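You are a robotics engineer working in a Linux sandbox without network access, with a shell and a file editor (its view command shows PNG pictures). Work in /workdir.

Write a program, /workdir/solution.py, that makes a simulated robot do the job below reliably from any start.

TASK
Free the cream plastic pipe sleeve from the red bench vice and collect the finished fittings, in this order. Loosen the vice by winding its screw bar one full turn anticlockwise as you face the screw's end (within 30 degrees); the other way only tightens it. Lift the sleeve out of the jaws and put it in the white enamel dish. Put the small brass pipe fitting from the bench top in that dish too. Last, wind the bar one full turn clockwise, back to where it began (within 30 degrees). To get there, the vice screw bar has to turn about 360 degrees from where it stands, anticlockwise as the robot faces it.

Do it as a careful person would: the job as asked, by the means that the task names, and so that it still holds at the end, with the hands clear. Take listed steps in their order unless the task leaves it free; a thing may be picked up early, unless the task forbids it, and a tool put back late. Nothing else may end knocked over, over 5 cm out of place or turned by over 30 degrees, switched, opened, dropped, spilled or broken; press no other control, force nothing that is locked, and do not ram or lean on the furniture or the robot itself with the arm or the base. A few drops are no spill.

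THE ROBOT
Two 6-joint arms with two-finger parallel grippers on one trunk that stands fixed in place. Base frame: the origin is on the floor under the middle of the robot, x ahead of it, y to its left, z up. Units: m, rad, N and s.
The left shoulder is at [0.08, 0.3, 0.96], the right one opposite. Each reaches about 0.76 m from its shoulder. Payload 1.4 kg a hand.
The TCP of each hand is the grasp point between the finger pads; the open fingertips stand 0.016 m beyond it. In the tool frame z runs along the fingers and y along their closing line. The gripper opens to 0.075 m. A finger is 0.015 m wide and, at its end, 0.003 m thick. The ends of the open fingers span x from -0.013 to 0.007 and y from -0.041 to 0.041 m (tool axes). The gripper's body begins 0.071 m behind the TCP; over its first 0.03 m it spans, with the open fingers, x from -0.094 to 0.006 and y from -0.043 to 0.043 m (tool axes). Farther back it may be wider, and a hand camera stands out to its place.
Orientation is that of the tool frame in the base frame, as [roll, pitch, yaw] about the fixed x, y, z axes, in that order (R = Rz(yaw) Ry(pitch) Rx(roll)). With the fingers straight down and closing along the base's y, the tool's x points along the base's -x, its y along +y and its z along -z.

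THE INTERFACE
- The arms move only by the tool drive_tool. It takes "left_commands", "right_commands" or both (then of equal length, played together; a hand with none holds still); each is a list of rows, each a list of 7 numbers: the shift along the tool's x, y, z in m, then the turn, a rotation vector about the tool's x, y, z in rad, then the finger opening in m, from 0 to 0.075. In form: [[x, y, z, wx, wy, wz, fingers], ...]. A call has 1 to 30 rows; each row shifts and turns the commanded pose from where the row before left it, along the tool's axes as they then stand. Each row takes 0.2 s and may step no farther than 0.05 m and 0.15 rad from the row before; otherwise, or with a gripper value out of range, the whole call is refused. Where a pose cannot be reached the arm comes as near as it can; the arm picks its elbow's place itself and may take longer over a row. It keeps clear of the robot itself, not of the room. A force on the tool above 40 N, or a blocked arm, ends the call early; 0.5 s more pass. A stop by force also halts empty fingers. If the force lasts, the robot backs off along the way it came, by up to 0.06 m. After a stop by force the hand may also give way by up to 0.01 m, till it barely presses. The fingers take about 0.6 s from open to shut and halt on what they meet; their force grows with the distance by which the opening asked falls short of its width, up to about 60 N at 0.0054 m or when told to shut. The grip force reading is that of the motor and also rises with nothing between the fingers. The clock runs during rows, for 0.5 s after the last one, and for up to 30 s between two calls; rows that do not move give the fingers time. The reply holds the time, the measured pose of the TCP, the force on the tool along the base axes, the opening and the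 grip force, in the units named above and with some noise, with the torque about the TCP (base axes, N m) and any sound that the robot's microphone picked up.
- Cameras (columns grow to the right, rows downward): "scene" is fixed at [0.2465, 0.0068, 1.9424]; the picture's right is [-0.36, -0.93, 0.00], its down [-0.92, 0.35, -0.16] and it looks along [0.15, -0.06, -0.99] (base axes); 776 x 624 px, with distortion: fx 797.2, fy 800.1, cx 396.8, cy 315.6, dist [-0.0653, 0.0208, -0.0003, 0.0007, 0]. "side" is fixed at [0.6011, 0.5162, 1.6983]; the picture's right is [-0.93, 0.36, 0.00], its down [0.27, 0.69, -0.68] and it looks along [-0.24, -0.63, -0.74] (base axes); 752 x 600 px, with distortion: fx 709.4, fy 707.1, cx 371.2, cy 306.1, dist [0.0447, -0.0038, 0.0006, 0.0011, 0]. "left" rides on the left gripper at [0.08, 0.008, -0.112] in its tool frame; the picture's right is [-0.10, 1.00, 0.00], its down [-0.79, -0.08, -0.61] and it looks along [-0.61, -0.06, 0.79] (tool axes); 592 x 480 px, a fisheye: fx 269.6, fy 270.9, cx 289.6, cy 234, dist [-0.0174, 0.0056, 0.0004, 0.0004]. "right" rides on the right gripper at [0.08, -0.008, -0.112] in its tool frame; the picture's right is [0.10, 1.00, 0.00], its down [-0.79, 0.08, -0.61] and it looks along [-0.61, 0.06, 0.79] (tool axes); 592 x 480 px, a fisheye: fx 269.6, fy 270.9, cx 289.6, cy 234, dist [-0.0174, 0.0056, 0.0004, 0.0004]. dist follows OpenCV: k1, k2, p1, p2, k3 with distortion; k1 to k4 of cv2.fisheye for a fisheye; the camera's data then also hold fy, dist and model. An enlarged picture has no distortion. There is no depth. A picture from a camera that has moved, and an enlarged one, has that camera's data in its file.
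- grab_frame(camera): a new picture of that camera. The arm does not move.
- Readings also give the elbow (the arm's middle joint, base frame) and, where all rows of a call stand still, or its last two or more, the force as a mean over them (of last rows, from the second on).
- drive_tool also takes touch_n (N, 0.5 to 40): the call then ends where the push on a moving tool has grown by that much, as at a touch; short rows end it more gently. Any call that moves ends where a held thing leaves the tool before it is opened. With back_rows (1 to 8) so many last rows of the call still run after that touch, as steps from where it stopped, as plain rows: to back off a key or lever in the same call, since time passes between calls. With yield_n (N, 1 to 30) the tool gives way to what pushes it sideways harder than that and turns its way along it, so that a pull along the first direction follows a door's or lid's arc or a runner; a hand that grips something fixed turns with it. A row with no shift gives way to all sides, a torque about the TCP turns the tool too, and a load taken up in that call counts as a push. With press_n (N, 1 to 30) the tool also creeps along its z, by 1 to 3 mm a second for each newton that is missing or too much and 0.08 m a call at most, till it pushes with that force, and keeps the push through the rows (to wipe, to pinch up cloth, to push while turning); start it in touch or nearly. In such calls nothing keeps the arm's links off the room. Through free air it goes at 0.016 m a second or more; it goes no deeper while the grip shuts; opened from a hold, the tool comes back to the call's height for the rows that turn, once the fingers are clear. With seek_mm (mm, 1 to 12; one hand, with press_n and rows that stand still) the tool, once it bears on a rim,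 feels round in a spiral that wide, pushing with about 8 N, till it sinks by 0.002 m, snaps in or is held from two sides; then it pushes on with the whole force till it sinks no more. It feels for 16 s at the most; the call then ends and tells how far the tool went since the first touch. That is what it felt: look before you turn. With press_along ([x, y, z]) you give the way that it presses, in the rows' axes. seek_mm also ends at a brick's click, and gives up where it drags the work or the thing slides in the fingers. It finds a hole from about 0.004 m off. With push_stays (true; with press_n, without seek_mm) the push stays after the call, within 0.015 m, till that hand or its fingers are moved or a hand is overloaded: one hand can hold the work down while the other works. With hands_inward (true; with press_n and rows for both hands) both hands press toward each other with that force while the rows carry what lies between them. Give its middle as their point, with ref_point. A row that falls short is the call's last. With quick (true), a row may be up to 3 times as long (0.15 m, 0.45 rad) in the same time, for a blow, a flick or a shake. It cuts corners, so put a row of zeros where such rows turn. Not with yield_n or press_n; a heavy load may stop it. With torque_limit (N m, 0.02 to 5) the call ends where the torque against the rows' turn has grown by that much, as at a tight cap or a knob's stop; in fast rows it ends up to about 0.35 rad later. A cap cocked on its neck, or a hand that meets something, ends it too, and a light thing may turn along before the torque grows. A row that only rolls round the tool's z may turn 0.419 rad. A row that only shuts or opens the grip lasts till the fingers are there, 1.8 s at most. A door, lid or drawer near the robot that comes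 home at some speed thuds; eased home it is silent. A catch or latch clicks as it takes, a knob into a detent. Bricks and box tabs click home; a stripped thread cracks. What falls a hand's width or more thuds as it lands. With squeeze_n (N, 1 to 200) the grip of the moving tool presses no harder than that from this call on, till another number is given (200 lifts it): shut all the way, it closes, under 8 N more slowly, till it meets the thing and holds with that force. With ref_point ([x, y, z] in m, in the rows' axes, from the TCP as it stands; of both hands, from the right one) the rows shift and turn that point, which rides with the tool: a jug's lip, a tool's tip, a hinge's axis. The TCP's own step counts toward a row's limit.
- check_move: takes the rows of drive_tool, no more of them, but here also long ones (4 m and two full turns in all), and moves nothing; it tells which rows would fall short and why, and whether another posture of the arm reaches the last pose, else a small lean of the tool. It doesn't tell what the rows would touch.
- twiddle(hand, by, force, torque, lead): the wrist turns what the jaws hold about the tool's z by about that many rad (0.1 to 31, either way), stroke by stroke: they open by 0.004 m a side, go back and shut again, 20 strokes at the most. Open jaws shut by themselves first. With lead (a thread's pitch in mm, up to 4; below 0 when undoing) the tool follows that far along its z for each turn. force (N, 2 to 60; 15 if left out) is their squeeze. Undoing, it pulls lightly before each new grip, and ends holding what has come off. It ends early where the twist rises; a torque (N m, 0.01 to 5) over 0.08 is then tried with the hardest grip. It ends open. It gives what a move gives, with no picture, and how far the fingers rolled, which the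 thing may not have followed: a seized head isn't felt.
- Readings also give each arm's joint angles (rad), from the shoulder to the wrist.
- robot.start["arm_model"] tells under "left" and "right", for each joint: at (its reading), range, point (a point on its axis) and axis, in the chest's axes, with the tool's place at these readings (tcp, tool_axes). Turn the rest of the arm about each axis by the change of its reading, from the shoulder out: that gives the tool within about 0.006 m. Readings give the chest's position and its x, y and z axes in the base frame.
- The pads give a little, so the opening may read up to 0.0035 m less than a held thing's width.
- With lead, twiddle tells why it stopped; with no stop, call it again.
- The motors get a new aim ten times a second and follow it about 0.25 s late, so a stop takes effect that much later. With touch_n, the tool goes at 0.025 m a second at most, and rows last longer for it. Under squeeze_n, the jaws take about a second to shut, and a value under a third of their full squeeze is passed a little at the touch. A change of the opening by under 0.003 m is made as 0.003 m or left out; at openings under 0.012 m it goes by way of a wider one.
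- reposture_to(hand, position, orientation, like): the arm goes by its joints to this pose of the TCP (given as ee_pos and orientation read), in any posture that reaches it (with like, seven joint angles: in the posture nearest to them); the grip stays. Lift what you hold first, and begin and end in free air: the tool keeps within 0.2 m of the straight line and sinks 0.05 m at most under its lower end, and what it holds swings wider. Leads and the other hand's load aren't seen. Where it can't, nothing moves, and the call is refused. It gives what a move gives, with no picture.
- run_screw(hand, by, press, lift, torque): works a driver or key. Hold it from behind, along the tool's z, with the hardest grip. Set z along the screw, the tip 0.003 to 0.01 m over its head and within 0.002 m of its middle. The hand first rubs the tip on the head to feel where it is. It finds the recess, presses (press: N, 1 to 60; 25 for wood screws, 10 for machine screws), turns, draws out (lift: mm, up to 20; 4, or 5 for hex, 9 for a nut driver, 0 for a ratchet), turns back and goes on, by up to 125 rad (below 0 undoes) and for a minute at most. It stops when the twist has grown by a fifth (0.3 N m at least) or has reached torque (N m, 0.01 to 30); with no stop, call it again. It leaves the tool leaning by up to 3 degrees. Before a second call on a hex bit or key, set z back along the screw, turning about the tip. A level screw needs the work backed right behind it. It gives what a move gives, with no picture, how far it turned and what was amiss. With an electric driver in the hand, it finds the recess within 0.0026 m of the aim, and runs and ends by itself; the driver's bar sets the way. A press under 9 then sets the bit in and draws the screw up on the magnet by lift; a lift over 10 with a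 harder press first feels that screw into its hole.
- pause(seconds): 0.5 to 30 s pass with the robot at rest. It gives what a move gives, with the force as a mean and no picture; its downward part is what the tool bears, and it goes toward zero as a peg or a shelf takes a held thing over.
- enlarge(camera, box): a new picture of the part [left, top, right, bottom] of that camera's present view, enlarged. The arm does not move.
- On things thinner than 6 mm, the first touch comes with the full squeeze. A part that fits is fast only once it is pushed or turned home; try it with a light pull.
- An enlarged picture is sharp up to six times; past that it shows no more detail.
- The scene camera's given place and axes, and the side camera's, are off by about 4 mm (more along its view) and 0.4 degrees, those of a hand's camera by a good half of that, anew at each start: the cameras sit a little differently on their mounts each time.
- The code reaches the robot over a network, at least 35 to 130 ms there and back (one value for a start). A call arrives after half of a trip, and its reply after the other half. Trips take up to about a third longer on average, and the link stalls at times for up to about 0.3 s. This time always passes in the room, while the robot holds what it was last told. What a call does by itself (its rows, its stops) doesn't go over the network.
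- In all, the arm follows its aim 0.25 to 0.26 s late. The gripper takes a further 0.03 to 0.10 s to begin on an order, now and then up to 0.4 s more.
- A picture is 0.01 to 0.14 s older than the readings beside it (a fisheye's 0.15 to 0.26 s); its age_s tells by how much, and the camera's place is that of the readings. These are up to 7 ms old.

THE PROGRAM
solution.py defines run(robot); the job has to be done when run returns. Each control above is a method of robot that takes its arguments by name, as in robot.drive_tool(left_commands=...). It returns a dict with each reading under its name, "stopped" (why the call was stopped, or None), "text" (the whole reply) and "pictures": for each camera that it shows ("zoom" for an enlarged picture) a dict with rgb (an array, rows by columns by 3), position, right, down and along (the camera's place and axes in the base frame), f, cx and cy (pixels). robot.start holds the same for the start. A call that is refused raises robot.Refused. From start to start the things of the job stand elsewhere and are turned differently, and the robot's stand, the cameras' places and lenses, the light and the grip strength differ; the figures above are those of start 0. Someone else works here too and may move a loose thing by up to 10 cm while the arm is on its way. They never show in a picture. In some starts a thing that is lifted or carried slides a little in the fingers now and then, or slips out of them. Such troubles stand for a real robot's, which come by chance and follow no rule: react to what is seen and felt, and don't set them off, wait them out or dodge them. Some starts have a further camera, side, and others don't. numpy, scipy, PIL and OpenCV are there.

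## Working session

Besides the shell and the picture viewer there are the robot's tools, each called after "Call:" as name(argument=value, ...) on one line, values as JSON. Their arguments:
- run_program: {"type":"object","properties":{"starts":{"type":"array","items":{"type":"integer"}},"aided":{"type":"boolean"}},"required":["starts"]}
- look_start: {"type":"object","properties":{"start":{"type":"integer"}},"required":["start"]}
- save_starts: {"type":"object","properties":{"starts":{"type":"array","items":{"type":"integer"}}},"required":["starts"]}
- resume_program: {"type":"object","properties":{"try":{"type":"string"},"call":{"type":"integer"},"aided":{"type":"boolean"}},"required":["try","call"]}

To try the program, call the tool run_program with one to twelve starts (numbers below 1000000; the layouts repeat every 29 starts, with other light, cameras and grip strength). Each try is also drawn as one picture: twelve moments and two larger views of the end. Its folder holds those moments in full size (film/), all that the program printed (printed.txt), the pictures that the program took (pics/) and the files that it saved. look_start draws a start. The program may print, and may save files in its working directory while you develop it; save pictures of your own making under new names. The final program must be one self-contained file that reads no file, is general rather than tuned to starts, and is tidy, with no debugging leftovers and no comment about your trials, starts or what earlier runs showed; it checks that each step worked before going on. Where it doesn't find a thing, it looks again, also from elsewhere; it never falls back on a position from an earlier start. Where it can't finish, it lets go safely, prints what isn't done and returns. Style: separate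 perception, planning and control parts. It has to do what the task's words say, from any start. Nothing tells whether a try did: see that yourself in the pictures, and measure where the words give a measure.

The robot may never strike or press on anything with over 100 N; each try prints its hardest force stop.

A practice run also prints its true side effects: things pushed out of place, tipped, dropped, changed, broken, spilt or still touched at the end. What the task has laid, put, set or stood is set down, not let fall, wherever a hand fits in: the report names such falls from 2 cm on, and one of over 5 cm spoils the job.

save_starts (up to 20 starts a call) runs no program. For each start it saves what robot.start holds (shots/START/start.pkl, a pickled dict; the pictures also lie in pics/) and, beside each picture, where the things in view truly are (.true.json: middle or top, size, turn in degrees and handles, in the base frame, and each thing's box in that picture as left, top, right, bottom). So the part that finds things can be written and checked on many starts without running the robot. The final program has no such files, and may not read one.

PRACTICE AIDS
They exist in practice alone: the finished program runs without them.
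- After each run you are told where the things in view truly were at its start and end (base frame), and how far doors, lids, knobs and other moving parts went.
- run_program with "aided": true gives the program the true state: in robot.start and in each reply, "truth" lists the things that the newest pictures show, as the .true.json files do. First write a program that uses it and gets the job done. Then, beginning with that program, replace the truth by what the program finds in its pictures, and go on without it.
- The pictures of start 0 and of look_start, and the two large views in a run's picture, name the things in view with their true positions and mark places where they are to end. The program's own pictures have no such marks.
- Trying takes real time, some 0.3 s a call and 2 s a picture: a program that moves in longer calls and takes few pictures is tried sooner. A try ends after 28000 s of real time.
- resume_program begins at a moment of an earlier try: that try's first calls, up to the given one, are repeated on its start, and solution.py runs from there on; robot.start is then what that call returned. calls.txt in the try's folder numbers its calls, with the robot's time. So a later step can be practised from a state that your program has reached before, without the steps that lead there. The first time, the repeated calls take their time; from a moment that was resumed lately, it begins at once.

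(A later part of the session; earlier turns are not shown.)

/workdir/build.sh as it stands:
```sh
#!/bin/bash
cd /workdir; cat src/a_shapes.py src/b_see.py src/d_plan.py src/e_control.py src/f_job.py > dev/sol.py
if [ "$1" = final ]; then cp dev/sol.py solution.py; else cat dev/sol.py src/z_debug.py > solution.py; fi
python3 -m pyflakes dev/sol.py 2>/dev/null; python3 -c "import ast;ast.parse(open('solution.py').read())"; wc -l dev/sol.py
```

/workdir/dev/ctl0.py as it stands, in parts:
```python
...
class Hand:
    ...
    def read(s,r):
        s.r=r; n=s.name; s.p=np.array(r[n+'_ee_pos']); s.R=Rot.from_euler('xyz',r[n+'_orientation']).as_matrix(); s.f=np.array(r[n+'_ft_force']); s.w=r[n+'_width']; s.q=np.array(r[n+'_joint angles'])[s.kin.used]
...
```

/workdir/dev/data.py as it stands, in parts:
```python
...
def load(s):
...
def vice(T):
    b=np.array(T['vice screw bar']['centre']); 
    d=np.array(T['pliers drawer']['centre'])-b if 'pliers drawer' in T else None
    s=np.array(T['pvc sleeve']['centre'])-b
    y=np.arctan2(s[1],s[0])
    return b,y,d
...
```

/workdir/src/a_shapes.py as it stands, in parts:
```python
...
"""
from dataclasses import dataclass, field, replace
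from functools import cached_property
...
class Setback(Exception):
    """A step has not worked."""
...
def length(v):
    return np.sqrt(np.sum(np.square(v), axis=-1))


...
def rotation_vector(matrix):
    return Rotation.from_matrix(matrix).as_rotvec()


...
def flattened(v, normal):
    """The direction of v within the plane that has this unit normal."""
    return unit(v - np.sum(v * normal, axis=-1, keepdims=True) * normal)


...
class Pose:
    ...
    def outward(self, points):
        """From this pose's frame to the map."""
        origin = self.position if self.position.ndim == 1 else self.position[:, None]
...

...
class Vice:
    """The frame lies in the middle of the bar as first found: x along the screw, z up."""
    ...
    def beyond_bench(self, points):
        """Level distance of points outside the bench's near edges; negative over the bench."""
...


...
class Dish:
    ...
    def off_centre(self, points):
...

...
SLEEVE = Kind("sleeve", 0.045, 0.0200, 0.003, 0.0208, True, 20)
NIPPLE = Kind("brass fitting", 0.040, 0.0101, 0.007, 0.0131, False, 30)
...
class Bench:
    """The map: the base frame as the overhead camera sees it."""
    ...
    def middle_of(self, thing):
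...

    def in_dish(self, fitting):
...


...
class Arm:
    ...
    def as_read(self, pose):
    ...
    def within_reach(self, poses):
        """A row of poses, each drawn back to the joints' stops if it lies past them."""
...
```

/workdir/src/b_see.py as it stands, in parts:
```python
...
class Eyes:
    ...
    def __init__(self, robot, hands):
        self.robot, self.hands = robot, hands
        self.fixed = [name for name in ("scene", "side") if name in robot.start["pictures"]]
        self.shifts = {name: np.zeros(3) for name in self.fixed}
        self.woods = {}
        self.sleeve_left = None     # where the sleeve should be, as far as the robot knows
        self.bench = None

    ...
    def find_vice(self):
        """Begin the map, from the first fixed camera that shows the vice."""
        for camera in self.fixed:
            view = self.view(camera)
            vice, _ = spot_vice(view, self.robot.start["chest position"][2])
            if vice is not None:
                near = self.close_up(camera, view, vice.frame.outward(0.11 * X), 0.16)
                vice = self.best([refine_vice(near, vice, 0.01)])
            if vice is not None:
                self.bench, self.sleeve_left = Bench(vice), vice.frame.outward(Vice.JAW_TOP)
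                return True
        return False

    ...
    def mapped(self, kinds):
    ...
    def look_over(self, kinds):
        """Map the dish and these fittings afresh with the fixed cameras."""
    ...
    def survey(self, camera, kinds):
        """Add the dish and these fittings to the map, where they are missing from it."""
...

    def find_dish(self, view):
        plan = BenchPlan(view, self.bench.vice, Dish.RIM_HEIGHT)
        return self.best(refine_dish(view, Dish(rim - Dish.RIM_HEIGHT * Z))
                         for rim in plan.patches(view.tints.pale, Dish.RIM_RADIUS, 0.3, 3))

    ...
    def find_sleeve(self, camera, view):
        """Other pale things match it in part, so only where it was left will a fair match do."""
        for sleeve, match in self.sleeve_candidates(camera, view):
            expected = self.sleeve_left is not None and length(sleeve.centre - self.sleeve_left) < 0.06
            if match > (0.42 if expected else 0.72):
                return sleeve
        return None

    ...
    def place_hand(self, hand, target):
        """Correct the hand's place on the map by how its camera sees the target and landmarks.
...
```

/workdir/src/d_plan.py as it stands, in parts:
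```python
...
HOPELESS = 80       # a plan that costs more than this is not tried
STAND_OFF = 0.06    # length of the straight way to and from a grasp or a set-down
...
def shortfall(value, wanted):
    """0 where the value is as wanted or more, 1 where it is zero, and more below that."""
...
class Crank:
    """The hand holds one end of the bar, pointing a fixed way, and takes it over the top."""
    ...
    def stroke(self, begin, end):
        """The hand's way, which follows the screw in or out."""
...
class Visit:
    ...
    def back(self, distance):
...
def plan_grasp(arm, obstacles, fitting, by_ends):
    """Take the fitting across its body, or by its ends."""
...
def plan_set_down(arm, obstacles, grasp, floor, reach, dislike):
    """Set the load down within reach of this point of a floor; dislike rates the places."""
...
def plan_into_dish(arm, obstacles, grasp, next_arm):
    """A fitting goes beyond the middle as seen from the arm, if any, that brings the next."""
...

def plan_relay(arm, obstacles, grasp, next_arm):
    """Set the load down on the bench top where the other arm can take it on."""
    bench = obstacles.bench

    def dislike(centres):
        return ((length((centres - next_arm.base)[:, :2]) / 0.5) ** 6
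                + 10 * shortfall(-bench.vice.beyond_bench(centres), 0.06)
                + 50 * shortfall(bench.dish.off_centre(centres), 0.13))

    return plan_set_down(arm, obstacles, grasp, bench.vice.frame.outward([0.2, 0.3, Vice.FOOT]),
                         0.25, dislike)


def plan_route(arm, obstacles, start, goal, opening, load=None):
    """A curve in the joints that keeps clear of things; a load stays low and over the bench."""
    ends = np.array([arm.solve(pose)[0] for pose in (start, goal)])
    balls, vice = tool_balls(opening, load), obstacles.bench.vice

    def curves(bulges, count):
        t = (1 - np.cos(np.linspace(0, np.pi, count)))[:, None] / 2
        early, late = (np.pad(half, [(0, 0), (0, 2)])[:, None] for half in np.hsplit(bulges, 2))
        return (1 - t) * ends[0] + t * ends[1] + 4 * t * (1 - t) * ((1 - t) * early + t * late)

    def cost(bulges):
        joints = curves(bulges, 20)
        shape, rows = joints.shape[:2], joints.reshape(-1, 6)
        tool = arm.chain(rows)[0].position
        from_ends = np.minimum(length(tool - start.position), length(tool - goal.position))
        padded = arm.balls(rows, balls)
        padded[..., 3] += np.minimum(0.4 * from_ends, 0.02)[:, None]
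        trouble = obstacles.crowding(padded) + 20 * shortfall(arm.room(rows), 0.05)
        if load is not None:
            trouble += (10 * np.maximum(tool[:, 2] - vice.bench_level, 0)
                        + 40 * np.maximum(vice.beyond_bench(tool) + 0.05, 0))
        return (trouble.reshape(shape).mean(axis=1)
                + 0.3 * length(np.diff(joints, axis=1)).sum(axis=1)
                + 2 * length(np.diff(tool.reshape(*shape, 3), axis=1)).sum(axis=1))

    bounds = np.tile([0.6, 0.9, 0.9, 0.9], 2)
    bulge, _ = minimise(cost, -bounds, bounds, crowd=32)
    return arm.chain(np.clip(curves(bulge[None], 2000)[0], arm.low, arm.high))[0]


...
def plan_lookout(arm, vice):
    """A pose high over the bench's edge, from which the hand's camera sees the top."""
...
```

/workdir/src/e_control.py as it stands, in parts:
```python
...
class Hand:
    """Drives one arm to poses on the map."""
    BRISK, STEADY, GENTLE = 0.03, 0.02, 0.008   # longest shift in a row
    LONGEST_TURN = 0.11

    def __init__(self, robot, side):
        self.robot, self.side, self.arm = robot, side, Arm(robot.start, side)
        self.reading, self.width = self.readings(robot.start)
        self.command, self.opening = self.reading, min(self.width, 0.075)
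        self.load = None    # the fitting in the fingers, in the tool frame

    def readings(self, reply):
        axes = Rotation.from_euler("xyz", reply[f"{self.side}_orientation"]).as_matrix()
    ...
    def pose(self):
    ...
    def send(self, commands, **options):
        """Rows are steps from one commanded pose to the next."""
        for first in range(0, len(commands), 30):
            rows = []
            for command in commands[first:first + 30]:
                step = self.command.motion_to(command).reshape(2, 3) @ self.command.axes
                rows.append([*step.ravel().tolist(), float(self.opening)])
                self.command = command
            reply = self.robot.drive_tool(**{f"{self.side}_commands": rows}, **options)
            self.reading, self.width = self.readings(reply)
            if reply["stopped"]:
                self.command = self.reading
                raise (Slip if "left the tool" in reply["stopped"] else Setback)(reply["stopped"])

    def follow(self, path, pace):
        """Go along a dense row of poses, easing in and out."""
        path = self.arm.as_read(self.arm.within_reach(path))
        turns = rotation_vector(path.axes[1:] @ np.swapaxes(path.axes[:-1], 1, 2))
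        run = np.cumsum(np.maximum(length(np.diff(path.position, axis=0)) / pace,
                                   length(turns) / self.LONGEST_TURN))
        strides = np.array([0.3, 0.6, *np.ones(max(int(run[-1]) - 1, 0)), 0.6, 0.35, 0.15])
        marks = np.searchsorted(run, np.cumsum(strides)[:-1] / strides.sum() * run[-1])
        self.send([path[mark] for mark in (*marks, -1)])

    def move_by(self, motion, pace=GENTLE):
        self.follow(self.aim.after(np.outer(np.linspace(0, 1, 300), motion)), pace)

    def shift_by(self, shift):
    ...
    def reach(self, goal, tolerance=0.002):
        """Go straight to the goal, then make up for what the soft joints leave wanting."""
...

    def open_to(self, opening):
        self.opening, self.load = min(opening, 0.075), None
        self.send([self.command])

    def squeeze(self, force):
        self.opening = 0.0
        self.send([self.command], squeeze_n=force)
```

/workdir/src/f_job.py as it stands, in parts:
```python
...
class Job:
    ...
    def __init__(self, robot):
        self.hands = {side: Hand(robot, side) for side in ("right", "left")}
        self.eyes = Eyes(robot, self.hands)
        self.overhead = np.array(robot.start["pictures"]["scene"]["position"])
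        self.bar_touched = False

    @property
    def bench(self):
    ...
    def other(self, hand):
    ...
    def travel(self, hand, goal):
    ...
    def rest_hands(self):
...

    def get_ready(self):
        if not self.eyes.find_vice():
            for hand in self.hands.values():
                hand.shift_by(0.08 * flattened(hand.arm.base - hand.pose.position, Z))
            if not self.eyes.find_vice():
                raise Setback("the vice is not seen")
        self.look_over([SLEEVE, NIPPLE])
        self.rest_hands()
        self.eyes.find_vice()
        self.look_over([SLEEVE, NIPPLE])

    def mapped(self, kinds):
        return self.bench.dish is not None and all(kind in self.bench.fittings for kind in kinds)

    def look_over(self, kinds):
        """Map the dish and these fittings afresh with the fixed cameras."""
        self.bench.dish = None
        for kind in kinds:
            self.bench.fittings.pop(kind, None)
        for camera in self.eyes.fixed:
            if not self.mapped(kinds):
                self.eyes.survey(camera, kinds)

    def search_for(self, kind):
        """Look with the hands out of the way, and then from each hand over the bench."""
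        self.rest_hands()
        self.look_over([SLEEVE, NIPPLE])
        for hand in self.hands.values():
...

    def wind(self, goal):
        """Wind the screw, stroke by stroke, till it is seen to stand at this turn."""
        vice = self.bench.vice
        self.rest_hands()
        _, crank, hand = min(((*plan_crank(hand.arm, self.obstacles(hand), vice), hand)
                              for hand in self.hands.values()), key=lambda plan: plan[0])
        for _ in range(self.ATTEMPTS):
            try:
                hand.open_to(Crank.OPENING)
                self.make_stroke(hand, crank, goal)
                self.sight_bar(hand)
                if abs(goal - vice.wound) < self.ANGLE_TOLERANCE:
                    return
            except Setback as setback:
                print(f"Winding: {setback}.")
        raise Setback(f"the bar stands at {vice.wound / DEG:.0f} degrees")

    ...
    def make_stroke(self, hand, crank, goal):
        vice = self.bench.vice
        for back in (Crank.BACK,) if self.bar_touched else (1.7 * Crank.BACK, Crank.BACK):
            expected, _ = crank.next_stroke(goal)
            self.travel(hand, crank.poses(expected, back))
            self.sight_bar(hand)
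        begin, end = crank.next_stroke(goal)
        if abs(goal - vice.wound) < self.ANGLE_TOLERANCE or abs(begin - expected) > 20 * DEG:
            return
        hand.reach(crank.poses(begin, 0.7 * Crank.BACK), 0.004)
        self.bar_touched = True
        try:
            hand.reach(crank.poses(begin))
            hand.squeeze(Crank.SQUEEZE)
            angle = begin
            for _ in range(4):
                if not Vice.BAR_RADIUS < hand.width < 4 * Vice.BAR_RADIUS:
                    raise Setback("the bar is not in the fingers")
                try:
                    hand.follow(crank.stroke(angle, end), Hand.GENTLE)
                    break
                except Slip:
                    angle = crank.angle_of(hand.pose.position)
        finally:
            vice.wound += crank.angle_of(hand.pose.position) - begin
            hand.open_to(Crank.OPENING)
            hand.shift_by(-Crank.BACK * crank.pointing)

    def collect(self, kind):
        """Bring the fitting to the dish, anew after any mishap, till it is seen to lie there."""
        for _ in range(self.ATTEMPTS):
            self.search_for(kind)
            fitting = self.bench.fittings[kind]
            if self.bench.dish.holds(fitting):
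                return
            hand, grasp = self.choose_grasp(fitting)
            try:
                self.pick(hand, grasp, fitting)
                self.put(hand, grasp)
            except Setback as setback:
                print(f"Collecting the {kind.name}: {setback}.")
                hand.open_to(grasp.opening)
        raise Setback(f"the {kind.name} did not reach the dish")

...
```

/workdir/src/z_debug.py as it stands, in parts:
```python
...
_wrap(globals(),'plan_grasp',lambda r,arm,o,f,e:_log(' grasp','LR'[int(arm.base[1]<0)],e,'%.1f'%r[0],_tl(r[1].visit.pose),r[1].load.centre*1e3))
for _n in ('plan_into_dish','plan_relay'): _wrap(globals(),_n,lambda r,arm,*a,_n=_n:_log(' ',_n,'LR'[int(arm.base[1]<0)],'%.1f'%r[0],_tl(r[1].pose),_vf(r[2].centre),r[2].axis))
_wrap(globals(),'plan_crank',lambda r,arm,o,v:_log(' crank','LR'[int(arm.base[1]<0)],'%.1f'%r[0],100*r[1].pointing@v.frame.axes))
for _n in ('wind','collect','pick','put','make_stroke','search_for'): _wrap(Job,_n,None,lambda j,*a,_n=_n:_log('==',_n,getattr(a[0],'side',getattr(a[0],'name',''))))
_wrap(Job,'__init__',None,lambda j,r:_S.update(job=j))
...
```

```bash
cd /workdir && python3 - <<'E'
def rep(a,b):
    global s
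    assert s.count(a)==1,a
    s=s.replace(a,b)
p='src/e_control.py'; s=open(p).read()
a=s.index('    def follow('); b=s.index('    def move_by')
s=s[:a]+'''    def paced(self, path, pace):
        """One pose for each row, out of a dense row of poses, easing in and out."""
        turns = rotation_vector(path.axes[1:] @ np.swapaxes(path.axes[:-1], 1, 2))
        run = np.cumsum(np.maximum(length(np.diff(path.position, axis=0)) / pace,
                                   length(turns) / self.LONGEST_TURN))
        strides = np.array([0.3, 0.6, *np.ones(max(int(run[-1]) - 1, 0)), 0.6, 0.35, 0.15])
        marks = np.searchsorted(run, np.cumsum(strides)[:-1] / strides.sum() * run[-1])
        return [path[mark] for mark in (*marks, -1)]

    def follow(self, path, pace):
        """Go along a dense row of poses, and on after a slip if the thing is still held."""
        path = self.arm.as_read(self.arm.within_reach(path))
        for _ in range(6):
            try:
                return self.send(self.paced(path, pace))
            except Slip:
                self.check_grip()
                apart = (length(path.position - self.reading.position)
                         + 0.1 * length(rotation_vector(path.axes @ self.reading.axes.T)))
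                path = path[apart[:-1].argmin():]
        raise Setback("it keeps slipping")

'''+s[b:]
a=s.index('    def open_to(')
s=s[:a]+'''    def open_to(self, opening):
        self.opening, self.load, self.least_width = min(opening, self.WIDEST), None, 0.0
        self.send([self.command])

    def grip(self, force, least_width):
        self.opening, self.least_width = 0.0, least_width
        self.send([self.command], squeeze_n=force)
        self.check_grip()

    def check_grip(self):
        if self.width < self.least_width:
            self.load = None
            raise Setback("it is not in the fingers")
'''
rep('''    LONGEST_TURN = 0.11
''','''    LONGEST_TURN, WIDEST = 0.11, 0.075
''')
rep('min(self.width, 0.075)','min(self.width, self.WIDEST)')
rep('''        self.load = None    # the fitting in the fingers, in the tool frame
''','''        self.load = None            # the fitting in the fingers, in the tool frame
        self.least_width = 0.0      # fingers closer than this have lost what they held
''')
rep('''                raise (Slip if "left the tool" in reply["stopped"] else Setback)(reply["stopped"])
''','''            self.check_grip()
            if reply["stopped"]:
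                raise (Slip if "left the tool" in reply["stopped"] else Setback)(reply["stopped"])
''')
rep('''            except Slip:
                self.check_grip()
''','''            except Slip:
''')
rep('''        self.send([self.command], squeeze_n=force)
        self.check_grip()
''','''        self.send([self.command], squeeze_n=force)
''')
rep('''            self.load = None
            raise''','''            self.load, self.least_width = None, 0.0
            raise''')
open(p,'w').write(s)

p='src/d_plan.py'; s=open(p).read()
a=s.index('def plan_relay'); b=s.index('def plan_route')
s=s[:a]+'''def plan_onto_bench(arm, obstacles, grasp, next_arm):
    """Set the load down on a free part of the bench top, from where the next arm can take it."""
    bench = obstacles.bench
    shunned = [bench.dish.foot, bench.middle_of(bench.vice), *bench.bulbs]

    def dislike(centres):
        return ((length((centres - next_arm.base)[:, :2]) / 0.5) ** 6
                + 20 * shortfall(-bench.vice.beyond_bench(centres), 0.08)
                + sum(30 * shortfall(length((centres - place)[:, :2]), 0.2) for place in shunned))

    return plan_set_down(arm, obstacles, grasp, bench.vice.frame.outward([0.2, 0.3, Vice.FOOT]),
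                         0.25, dislike)


'''+s[b:]
open(p,'w').write(s)

p='src/f_job.py'; s=open(p).read()
a=s.index('    def get_ready'); b=s.index('    def wind(')
s=s[:a]+'''    def get_ready(self):
        """Map what the hands leave in view, take them away, and map it all."""
        if not self.eyes.find_vice():
            for hand in self.hands.values():
                hand.shift_by(0.08 * flattened(hand.arm.base - hand.pose.position, Z))
            if not self.eyes.find_vice():
                raise Setback("the vice is not seen")
        self.eyes.look_over([SLEEVE, NIPPLE])
        self.rest_hands()
        self.eyes.find_vice()
        self.eyes.look_over([SLEEVE, NIPPLE])

    def search_for(self, kinds):
        """Look with the hands out of the way, and then from each hand over the bench."""
        self.rest_hands()
        self.eyes.look_over([SLEEVE, NIPPLE])
        for hand in self.hands.values():
            if not self.eyes.mapped(kinds):
                self.travel(hand, plan_lookout(hand.arm, self.bench.vice))
                for camera in (*self.eyes.fixed, hand.side):
                    self.eyes.survey(camera, kinds)
                self.rest_hands()
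        if not self.eyes.mapped(kinds):
            missing = [kind.name for kind in kinds if kind not in self.bench.fittings]
            raise Setback(f"the {(missing or ['dish'])[0]} is not seen")

'''+s[b:]
a=s.index('            hand.squeeze(Crank.SQUEEZE)'); b=s.index('        finally:')
s=s[:a]+'''            hand.grip(Crank.SQUEEZE, Vice.BAR_RADIUS)
            if hand.width > 4 * Vice.BAR_RADIUS:
                raise Setback("the fingers have met something other than the bar")
            hand.follow(crank.stroke(begin, end), Hand.GENTLE)
'''+s[b:]
a=s.index('    def collect(')
s=s[:a]+'''    def collect(self, kinds):
        """Bring the fittings to the dish, anew after any mishap, till they are seen to lie there."""
        for attempt in range(self.ATTEMPTS + 1):
            self.search_for(kinds)
            outside = [fitting for fitting in map(self.bench.fittings.get, kinds)
                       if not self.bench.in_dish(fitting)]
            if not outside:
                return
            if attempt < self.ATTEMPTS:
                self.carry(outside[0])
        raise Setback(f"the {outside[0].kind.name} has not reached the dish")

    def carry(self, fitting):
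        hand, grasp, direct = self.choose_grasp(fitting)
        placing = hand.arm.shift, hand.arm.twist
        try:
            self.pick(hand, grasp, fitting)
            if direct:
                self.put_in_dish(hand, grasp)
            else:
                self.put_on_bench(hand, grasp, self.other(hand))
        except Setback as setback:
            print(f"Collecting the {fitting.kind.name}: {setback}.")
            self.let_go(hand, grasp)
            hand.arm.shift, hand.arm.twist = placing

    def choose_grasp(self, fitting):
        """A hand, its grasp, and whether it reaches the dish or must leave that to the other."""
        plans = []
        for hand in self.hands.values():
            obstacles = self.obstacles(hand, fitting.kind)
            for by_ends in (False,) if fitting.kind.hollow else (False, True):
                cost, grasp = plan_grasp(hand.arm, obstacles, fitting, by_ends)
                if cost < HOPELESS:
                    into_dish = min(self.way_into_dish(hand, grasp)[0], HOPELESS)
                    plans.append((cost + into_dish, hand, grasp, into_dish < HOPELESS))
        if not plans:
            raise Setback(f"neither hand can take the {fitting.kind.name}")
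        return min(plans, key=lambda plan: plan[0])[1:]

    def way_into_dish(self, hand, grasp):
        kind, nipple, next_arm = grasp.load.kind, self.bench.fittings.get(NIPPLE), None
        if kind is SLEEVE and nipple is not None:
            next_arm = min((each.arm for each in self.hands.values()),
                           key=lambda arm: length(arm.base - nipple.centre))
        return plan_into_dish(hand.arm, self.obstacles(hand, kind), grasp, next_arm)

    def pick(self, hand, grasp, fitting):
        """If the hand's camera has missed the fitting here before, it is steered by the dish."""
        visit, kind, bench = grasp.visit, fitting.kind, self.bench
        doubted = any(length(fitting.centre - place) < 0.005 for place in self.doubted_places)
        landmark = bench.dish if doubted else fitting
        if fitting.centre[2] > bench.vice.frame.position[2]:
            landmark = bench.vice
        hand.open_to(grasp.opening)
        self.travel(hand, visit.back(STAND_OFF))
        for goal, tolerance in ((visit.back(0.5 * STAND_OFF), 0.008), (visit.pose, 0.002)):
            if not self.eyes.place_hand(hand, landmark) and not doubted:
                self.doubted_places.append(fitting.centre)
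                raise Setback("it is not seen where it was")
            hand.reach(goal, tolerance)
        del bench.fittings[kind]
        self.eyes.left_at.pop(kind, None)
        hand.grip(kind.squeeze, kind.body_radius)
        hand.load = grasp.load
        hand.shift_by(STAND_OFF * visit.away)

    def put_in_dish(self, hand, grasp):
        """Before the hand goes down, one camera or another has to see that the dish is there."""
        for _ in range(3):
            cost, visit, fitting = self.way_into_dish(hand, grasp)
            if cost > 1.5 * HOPELESS:
                raise Setback("the dish is out of reach")
            self.travel(hand, visit.back(STAND_OFF))
            if self.eyes.place_hand(hand, self.bench.dish) or not self.eyes.dish_has_moved(hand):
                return self.set_down(hand, visit, fitting)
        raise Setback("the dish is not seen where it was")

    def put_on_bench(self, hand, grasp, next_hand):
        _, visit, fitting = plan_onto_bench(hand.arm, self.obstacles(hand), grasp, next_hand.arm)
        self.travel(hand, visit.back(STAND_OFF))
        self.set_down(hand, visit, fitting)

    def set_down(self, hand, visit, fitting):
        hand.reach(visit.back(0.3 * STAND_OFF), 0.008)
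        with suppress(Setback):     # so near the end, a stop means that it has touched down
            hand.reach(visit.pose, 0.003)
        hand.open_to(hand.width + 0.014)
        self.bench.fittings[fitting.kind] = fitting
        self.eyes.left_at[fitting.kind] = fitting.centre
        hand.shift_by(STAND_OFF * visit.away)

    def let_go(self, hand, grasp):
        """Draw back from a mishap, and lay down on the bench what is still held."""
        with suppress(Setback):
            if hand.load is None:
                hand.open_to(grasp.opening)
            hand.shift_by(0.03 * Z)
        if hand.load is not None:
            self.put_on_bench(hand, grasp, hand)


def run(robot):
    job = Job(robot)
    steps = [("find the vice", job.get_ready),
             ("loosen the vice", lambda: job.wind(2 * np.pi)),
             ("put the sleeve in the dish", lambda: job.collect([SLEEVE])),
             ("put the brass fitting in the dish", lambda: job.collect([SLEEVE, NIPPLE])),
             ("wind the bar back", lambda: job.wind(0.0)),
             ("take the hands clear", job.rest_hands)]
    for number, (_, step) in enumerate(steps):
        try:
            step()
        except (Setback, robot.Refused) as trouble:
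            print(f"Not done: {', '.join(name for name, _ in steps[number:])} ({trouble}).")
            if job.bench is not None:
                with suppress(Setback, robot.Refused):
                    job.rest_hands()
            return
'''
rep('''        self.bar_touched = False
''','''        self.bar_touched = False
        self.doubted_places = []
''')
open(p,'w').write(s)

p='src/a_shapes.py'; s=open(p).read()
rep('from dataclasses import','from contextlib import suppress\nfrom dataclasses import')
open(p,'w').write(s)

p='src/b_see.py'; s=open(p).read()
rep('''        self.sleeve_left = None     # where the sleeve should be, as far as the robot knows
''','''        self.left_at = {}       # where a fitting should be, as far as the robot knows
''')
rep('''                self.bench, self.sleeve_left = Bench(vice), vice.frame.outward(Vice.JAW_TOP)
''','''                self.bench = Bench(vice)
                self.left_at[SLEEVE] = vice.frame.outward(Vice.JAW_TOP)
''')
rep('''            expected = self.sleeve_left is not None and length(sleeve.centre - self.sleeve_left) < 0.06
''','''            expected = length(sleeve.centre - self.left_at.get(SLEEVE, np.inf)) < 0.06
''')
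rep('''    def find_dish(self, view):''','''    def dish_has_moved(self, hand):
        """Find the dish again, also with the camera of the hand that has come to it."""
        bench, before = self.bench, self.bench.dish
        self.look_over([])
        if bench.dish is None:
            self.survey(hand.side, [])
        if bench.dish is None:
            bench.dish = before
            raise Setback("the dish is not seen")
        return before.off_centre(bench.dish.foot) > 0.008

    def find_dish(self, view):''')
open(p,'w').write(s)

p='src/z_debug.py'; s=open(p).read()
s=s.replace("'plan_relay'","'plan_onto_bench'").replace("'pick','put',","'pick','put_in_dish','put_on_bench','let_go',")
open(p,'w').write(s)
E
./build.sh; rm -rf runs/00*
```

```text
1614 dev/sol.py
```

Call:
run_program(starts=[1,3,20,65,93,48], aided=true)

```text
start 1: the program ran to its end; ended at 255 s after 139 calls; force stops 1, the hardest at 50 N; side effects: none; picture: runs/011_start1/film.png
truly, at the start (base frame, m): vice screw bar middle [0.376, -0.161, 0.942], turned to 2160.0 degrees (shut 0.0, open 200.0); pvc sleeve middle [0.468, -0.169, 1.032], turned -5.0 degrees; enamel dish middle [0.548, -0.033, 0.914], turned -120.0 degrees; brass nipple middle [0.553, 0.294, 0.91], turned 35.0 degrees; vice jaw middle [0.451, -0.167, 0.966], slid to 0.036 (shut 0.0, open 0.08); pipe coupling middle [0.625, 0.493, 0.914], turned -5.0 degrees; compressor switch middle [0.547, -0.502, 0.707], turned to -0.0 degrees (shut 0.0, open 44.0); pipe coupling middle [0.634, 0.551, 0.914], turned -5.0 degrees; compressor relief valve middle [0.542, -0.562, 0.699], slid to -0.0 (shut 0.0, open 0.003); water pump pliers middle [0.727, 0.359, 0.742], turned -5.0 degrees;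 pliers drawer middle [0.735, 0.359, 0.748], slid to 0.0 (shut 0.0, open 0.3); light bulb middle [0.747, 0.177, 0.949], turned -5.0 degrees; pipe coupling middle [0.644, 0.606, 0.914], turned -5.0 degrees; blown light bulb middle [0.783, 0.083, 0.949], turned -5.0 degrees
truly, at the end (base frame, m): vice screw bar middle [0.376, -0.161, 0.942], turned to 2159.2 degrees (shut 0.0, open 200.0); pvc sleeve middle [0.538, -0.035, 0.923], turned -42.0 degrees; enamel dish middle [0.548, -0.031, 0.914], turned -120.0 degrees; brass nipple middle [0.578, -0.025, 0.914], turned -90.0 degrees; vice jaw middle [0.451, -0.167, 0.966], slid to 0.036 (shut 0.0, open 0.08)
truly, parts that move: vice screw bar turns from 0 (shut) to 200 (open) degrees: 2160 at the start, 2159.2 to 2512.2 on the way, 2159.2 at the end; vice jaw slides from 0 (shut) to 80 (open) mm: 36 at the start, 36 to 41.9 on the way, 36 at the end; compressor switch turns from 0 (shut) to 44 (open) degrees: -0 at the start, -0 to -0 on the way, -0 at the end; compressor relief valve slides from 0 (shut) to 3 (open) mm: -0 at the start, -0 to -0 on the way, -0 at the end; pliers drawer slides from 0 (shut) to 300 (open) mm: 0 at the start, 0 to 0 on the way, 0 at the end; bench grinder switch turns from -7 (shut) to 7 (open) degrees: -7 at the start, -7 to -7 on the way, -7 at the end; pipe welder switch turns from 0 (shut) to 44 (open) degrees: -0 at the start, -0 to -0 on the way, -0 at the end; lamp tester button slides from 0 (shut) to 3 (open) mm: -0 at the start, -0 to -0 on the way, -0 at the end
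Winding: stopped in row 30 (right hand): the force on the tool passed its limit at 50 N (the readings are from after the stop); the commanded pose is now the measured one.

start 3: the program ran to its end; ended at 185 s after 93 calls; force stops 0; side effects: none; picture: runs/011_start3/film.png
truly, at the start (base frame, m): vice screw bar middle [0.373, -0.241, 0.955], turned to 2160.0 degrees (shut 0.0, open 200.0); pvc sleeve middle [0.465, -0.243, 1.045], turned -1.0 degrees; enamel dish middle [0.684, -0.18, 0.927], turned -55.0 degrees; brass nipple middle [0.505, 0.272, 0.923], turned 143.0 degrees; vice jaw middle [0.448, -0.243, 0.979], slid to 0.036 (shut 0.0, open 0.08); pipe coupling middle [0.573, 0.429, 0.927], turned -1.0 degrees; pipe coupling middle [0.577, 0.488, 0.927], turned -1.0 degrees; light bulb middle [0.624, 0.125, 0.962], turned -1.0 degrees; water pump pliers middle [0.685, 0.303, 0.755], turned -1.0 degrees; pipe coupling middle [0.583, 0.543, 0.927], turned -1.0 degrees; pliers drawer middle [0.692, 0.303, 0.761], slid to 0.0 (shut 0.0, open 0.3); compressor relief valve middle [0.568, -0.63, 0.712], slid to -0.0 (shut 0.0, open 0.003); light bulb middle [0.714, 0.123, 0.962], turned -1.0 degrees; pipe welder switch middle [0.686, 0.534, 0.96], turned to -0.0 degrees (shut 0.0, open 44.0); blown light bulb middle [0.667, 0.034, 0.962], turned -1.0 degrees; cross screwdriver middle [0.55, 0.706, 0.924], turned 79.0 degrees
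truly, at the end (base frame, m): vice screw bar middle [0.367, -0.241, 0.955], turned to 2521.3 degrees (shut 0.0, open 200.0); pvc sleeve middle [0.704, -0.178, 0.93], turned 7.0 degrees; enamel dish middle [0.687, -0.183, 0.927], turned -56.0 degrees; brass nipple middle [0.55, 0.214, 0.923], turned 124.0 degrees; pipe coupling middle [0.573, 0.429, 0.927], turned -1.0 degrees; pipe coupling middle [0.577, 0.488, 0.927], turned -1.0 degrees; light bulb middle [0.624, 0.125, 0.962], turned -1.0 degrees; pipe coupling middle [0.583, 0.543, 0.927], turned -1.0 degrees
truly, parts that move: vice screw bar turns from 0 (shut) to 200 (open) degrees: 2160 at the start, 2160 to 2521.3 on the way, 2521.3 at the end; vice jaw slides from 0 (shut) to 80 (open) mm: 36 at the start, 36 to 42 on the way, 42 at the end; pliers drawer slides from 0 (shut) to 300 (open) mm: 0 at the start, 0 to 0 on the way, 0 at the end; compressor relief valve slides from 0 (shut) to 3 (open) mm: -0 at the start, -0 to -0 on the way, -0 at the end; pipe welder switch turns from 0 (shut) to 44 (open) degrees: -0 at the start, -0 to -0 on the way, -0 at the end; compressor switch turns from 0 (shut) to 44 (open) degrees: -0 at the start, -0 to -0 on the way, -0 at the end; bench grinder switch turns from -7 (shut) to 7 (open) degrees: -7 at the start, -7 to -7 on the way, -7 at the end; bench grinder wheels turns from 0 (shut) to 180 (open) degrees: 0 at the start, 0 to 0 on the way, 0 at the end
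Collecting the brass fitting: it is not seen where it was.
Collecting the brass fitting: the right hand is held up.
Not done: put the brass fitting in the dish, wind the bar back, take the hands clear (row 21 steps farther than a row can; nothing moved).

start 20: the program ran to its end; ended at 127 s after 71 calls; force stops 0; side effects: none; picture: runs/011_start20/film.png
truly, at the start (base frame, m): vice screw bar middle [0.402, -0.163, 0.953], turned to 2160.0 degrees (shut 0.0, open 200.0); pvc sleeve middle [0.494, -0.167, 1.043], turned -3.0 degrees; enamel dish middle [0.656, 0.029, 0.925], turned 34.0 degrees; brass nipple middle [0.697, 0.376, 0.92], turned 133.0 degrees; vice jaw middle [0.477, -0.167, 0.977], slid to 0.036 (shut 0.0, open 0.08); pipe coupling middle [0.62, 0.501, 0.925], turned -3.0 degrees; compressor switch middle [0.588, -0.497, 0.718], turned to -0.0 degrees (shut 0.0, open 44.0); light bulb middle [0.719, 0.306, 0.96], turned -3.0 degrees; pipe coupling middle [0.626, 0.56, 0.925], turned -3.0 degrees; water pump pliers middle [0.728, 0.372, 0.753], turned -3.0 degrees; compressor relief valve middle [0.586, -0.557, 0.709], slid to -0.0 (shut 0.0, open 0.003); pliers drawer middle [0.736, 0.372, 0.759], slid to 0.0 (shut 0.0, open 0.3); blown light bulb middle [0.76, 0.214, 0.96], turned -3.0 degrees; pliers middle [0.733, 0.465, 0.752], turned -3.0 degrees; pipe coupling middle [0.634, 0.615, 0.925], turned -3.0 degrees; light bulb middle [0.809, 0.302, 0.96], turned -3.0 degrees
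truly, at the end (base frame, m): vice screw bar middle [0.396, -0.163, 0.953], turned to 2507.0 degrees (shut 0.0, open 200.0); pvc sleeve middle [0.491, -0.167, 1.04], turned -3.0 degrees; enamel dish middle [0.656, 0.029, 0.925], turned 34.0 degrees; brass nipple middle [0.697, 0.376, 0.92], turned 133.0 degrees; vice jaw middle [0.471, -0.166, 0.977], slid to 0.0418 (shut 0.0, open 0.08); pipe coupling middle [0.62, 0.501, 0.925], turned -3.0 degrees
truly, parts that move: vice screw bar turns from 0 (shut) to 200 (open) degrees: 2160 at the start, 2160 to 2507 on the way, 2507 at the end; vice jaw slides from 0 (shut) to 80 (open) mm: 36 at the start, 36 to 41.8 on the way, 41.8 at the end; compressor switch turns from 0 (shut) to 44 (open) degrees: -0 at the start, -0 to -0 on the way, -0 at the end; compressor relief valve slides from 0 (shut) to 3 (open) mm: -0 at the start, -0 to -0 on the way, -0 at the end; pliers drawer slides from 0 (shut) to 300 (open) mm: 0 at the start, 0 to 0 on the way, 0 at the end
Not done: loosen the vice, put the sleeve in the dish, put the brass fitting in the dish, wind the bar back, take the hands clear (the bar stands at 348 degrees).

start 65: the program ran to its end; ended at 260 s after 135 calls; force stops 0; side effects: none; picture: runs/011_start65/film.png
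truly, at the start (base frame, m): vice screw bar middle [0.66, -0.093, 0.953], turned to 2160.0 degrees (shut 0.0, open 200.0); pvc sleeve middle [0.723, -0.026, 1.043], turned 47.0 degrees; enamel dish middle [0.673, 0.157, 0.925], turned 83.0 degrees; brass nipple middle [0.674, 0.34, 0.921], turned 156.0 degrees; pipe coupling middle [0.297, 0.505, 0.925], turned 47.0 degrees; pipe coupling middle [0.257, 0.547, 0.925], turned 47.0 degrees; water pump pliers middle [0.466, 0.503, 0.753], turned 47.0 degrees; tape measure middle [0.553, 0.42, 0.779], turned 47.0 degrees; pliers drawer middle [0.471, 0.509, 0.759], slid to 0.0 (shut 0.0, open 0.3); pipe coupling middle [0.22, 0.589, 0.925], turned 47.0 degrees; light bulb middle [0.643, 0.43, 0.96], turned 47.0 degrees; pipe welder switch middle [0.296, 0.659, 0.958], turned to -0.0 degrees (shut 0.0, open 44.0); vice jaw middle [0.711, -0.039, 0.977], slid to 0.036 (shut 0.0, open 0.08)
truly, at the end (base frame, m): vice screw bar middle [0.66, -0.093, 0.953], turned to 2160.9 degrees (shut 0.0, open 200.0); pvc sleeve middle [0.695, 0.148, 0.929], turned 155.0 degrees; enamel dish middle [0.673, 0.157, 0.925], turned 83.0 degrees; brass nipple middle [0.656, 0.167, 0.925], turned 73.0 degrees; pipe coupling middle [0.297, 0.505, 0.925], turned 47.0 degrees; pipe coupling middle [0.257, 0.547, 0.925], turned 47.0 degrees; pipe coupling middle [0.22, 0.589, 0.925], turned 47.0 degrees; pipe welder switch middle [0.296, 0.659, 0.958], turned to -0.0 degrees (shut 0.0, open 44.0); light bulb middle [0.643, 0.43, 0.96], turned 47.0 degrees; water pump pliers middle [0.466, 0.503, 0.753], turned 47.0 degrees; tape measure middle [0.553, 0.42, 0.779], turned 47.0 degrees; pliers drawer middle [0.471, 0.509, 0.759], slid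 to 0.0 (shut 0.0, open 0.3); cross screwdriver middle [0.077, 0.674, 0.923], turned 127.0 degrees
truly, parts that move: vice screw bar turns from 0 (shut) to 200 (open) degrees: 2160 at the start, 2160 to 2514 on the way, 2160.9 at the end; pliers drawer slides from 0 (shut) to 300 (open) mm: 0 at the start, 0 to 0 on the way, 0 at the end; pipe welder switch turns from 0 (shut) to 44 (open) degrees: -0 at the start, -0 to -0 on the way, -0 at the end; vice jaw slides from 0 (shut) to 80 (open) mm: 36 at the start, 36 to 41.9 on the way, 36 at the end; compressor switch turns from 0 (shut) to 44 (open) degrees: -0 at the start, -0 to -0 on the way, -0 at the end; bench grinder switch turns from -7 (shut) to 7 (open) degrees: -7 at the start, -7 to -7 on the way, -7 at the end; bench grinder wheels turns from 0 (shut) to 180 (open) degrees: 0 at the start, 0 to 0 on the way, 0 at the end; lamp tester button slides from 0 (shut) to 3 (open) mm: -0 at the start, -0 to -0 on the way, -0 at the end
Collecting the brass fitting: it is not in the fingers.

start 93: the program ran to its end; ended at 234 s after 131 calls; force stops 0; side effects: pvc sleeve on the floor; flake dish was pushed out of place; pvc sleeve was dropped, not set down; flake dish was dropped, not set down; picture: runs/011_start93/film.png
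truly, at the start (base frame, m): vice screw bar middle [0.574, -0.187, 0.95], turned to 2160.0 degrees (shut 0.0, open 200.0); pvc sleeve middle [0.666, -0.18, 1.04], turned 4.0 degrees; enamel dish middle [0.735, -0.025, 0.922], turned -18.0 degrees; brass nipple middle [0.735, 0.237, 0.917], turned 106.0 degrees; vice jaw middle [0.649, -0.182, 0.974], slid to 0.036 (shut 0.0, open 0.08); pipe coupling middle [0.711, 0.499, 0.922], turned 4.0 degrees; pipe coupling middle [0.71, 0.557, 0.922], turned 4.0 degrees; pipe coupling middle [0.711, 0.613, 0.922], turned 4.0 degrees
truly, at the end (base frame, m): vice screw bar middle [0.568, -0.188, 0.95], turned to 2511.2 degrees (shut 0.0, open 200.0); enamel dish middle [0.647, 0.049, 0.022], turned 22.0 degrees; brass nipple middle [0.725, 0.382, 0.917], turned 88.0 degrees; vice jaw middle [0.643, -0.182, 0.974], slid to 0.0419 (shut 0.0, open 0.08)
truly, parts that move: vice screw bar turns from 0 (shut) to 200 (open) degrees: 2160 at the start, 2159.6 to 2511.2 on the way, 2511.2 at the end; vice jaw slides from 0 (shut) to 80 (open) mm: 36 at the start, 36 to 41.9 on the way, 41.9 at the end; compressor switch turns from 0 (shut) to 44 (open) degrees: -0 at the start, -0 to -0 on the way, -0 at the end; bench grinder switch turns from -7 (shut) to 7 (open) degrees: -7 at the start, -7 to -7 on the way, -7 at the end; bench grinder wheels turns from 0 (shut) to 180 (open) degrees: 0 at the start, 0 to 0 on the way, 0 at the end; pliers drawer slides from 0 (shut) to 300 (open) mm: 0 at the start, 0 to 0 on the way, 0 at the end; pipe welder switch turns from 0 (shut) to 44 (open) degrees: -0 at the start, -0 to -0 on the way, -0 at the end; lamp tester button slides from 0 (shut) to 3 (open) mm: -0 at the start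, -0 to -0 on the way, -0 at the end
Collecting the brass fitting: the left hand is held up.
Not done: put the brass fitting in the dish, wind the bar back, take the hands clear (the dish is not seen).

start 48: the program ran to its end; ended at 90 s after 77 calls; force stops 0; side effects: none; picture: runs/011_start48/film.png
truly, at the start (base frame, m): vice screw bar middle [0.489, -0.225, 0.937], turned to 2160.0 degrees (shut 0.0, open 200.0); pvc sleeve middle [0.581, -0.217, 1.027], turned 5.0 degrees; enamel dish middle [0.651, -0.074, 0.909], turned 96.0 degrees; brass nipple middle [0.754, 0.218, 0.904], turned -165.0 degrees; pipe coupling middle [0.623, 0.462, 0.909], turned 5.0 degrees; vice jaw middle [0.564, -0.219, 0.961], slid to 0.036 (shut 0.0, open 0.08); pipe coupling middle [0.621, 0.521, 0.909], turned 5.0 degrees; pipe coupling middle [0.622, 0.576, 0.909], turned 5.0 degrees; water pump pliers middle [0.746, 0.348, 0.737], turned 5.0 degrees; pliers middle [0.739, 0.44, 0.737], turned 5.0 degrees; pliers drawer middle [0.754, 0.349, 0.743], slid to 0.0 (shut 0.0, open 0.3); pipe welder switch middle [0.725, 0.577, 0.942], turned to -0.0 degrees (shut 0.0, open 44.0)
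truly, at the end (base frame, m): vice screw bar middle [0.489, -0.225, 0.937], turned to 2160.0 degrees (shut 0.0, open 200.0); pvc sleeve middle [0.581, -0.217, 1.027], turned 5.0 degrees; enamel dish middle [0.651, -0.074, 0.909], turned 96.0 degrees; brass nipple middle [0.754, 0.218, 0.904], turned -165.0 degrees; vice jaw middle [0.564, -0.219, 0.961], slid to 0.036 (shut 0.0, open 0.08); pipe coupling middle [0.623, 0.462, 0.909], turned 5.0 degrees
truly, parts that move: vice screw bar turns from 0 (shut) to 200 (open) degrees: 2160 at the start, 2160 to 2160 on the way, 2160 at the end; vice jaw slides from 0 (shut) to 80 (open) mm: 36 at the start, 36 to 36 on the way, 36 at the end; pliers drawer slides from 0 (shut) to 300 (open) mm: 0 at the start, 0 to 0 on the way, 0 at the end; pipe welder switch turns from 0 (shut) to 44 (open) degrees: -0 at the start, -0 to -0 on the way, -0 at the end; compressor switch turns from 0 (shut) to 44 (open) degrees: -0 at the start, -0 to -0 on the way, -0 at the end
Winding: the screw bar is not seen.
Winding: the screw bar is not seen.
Winding: the screw bar is not seen.
Winding: the screw bar is not seen.
Winding: the screw bar is not seen.
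Winding: the screw bar is not seen.
Winding: the screw bar is not seen.
Winding: the screw bar is not seen.
Not done: loosen the vice, put the sleeve in the dish, put the brass fitting in the dish, wind the bar back, take the hands clear (the bar stands at 0 degrees).
```

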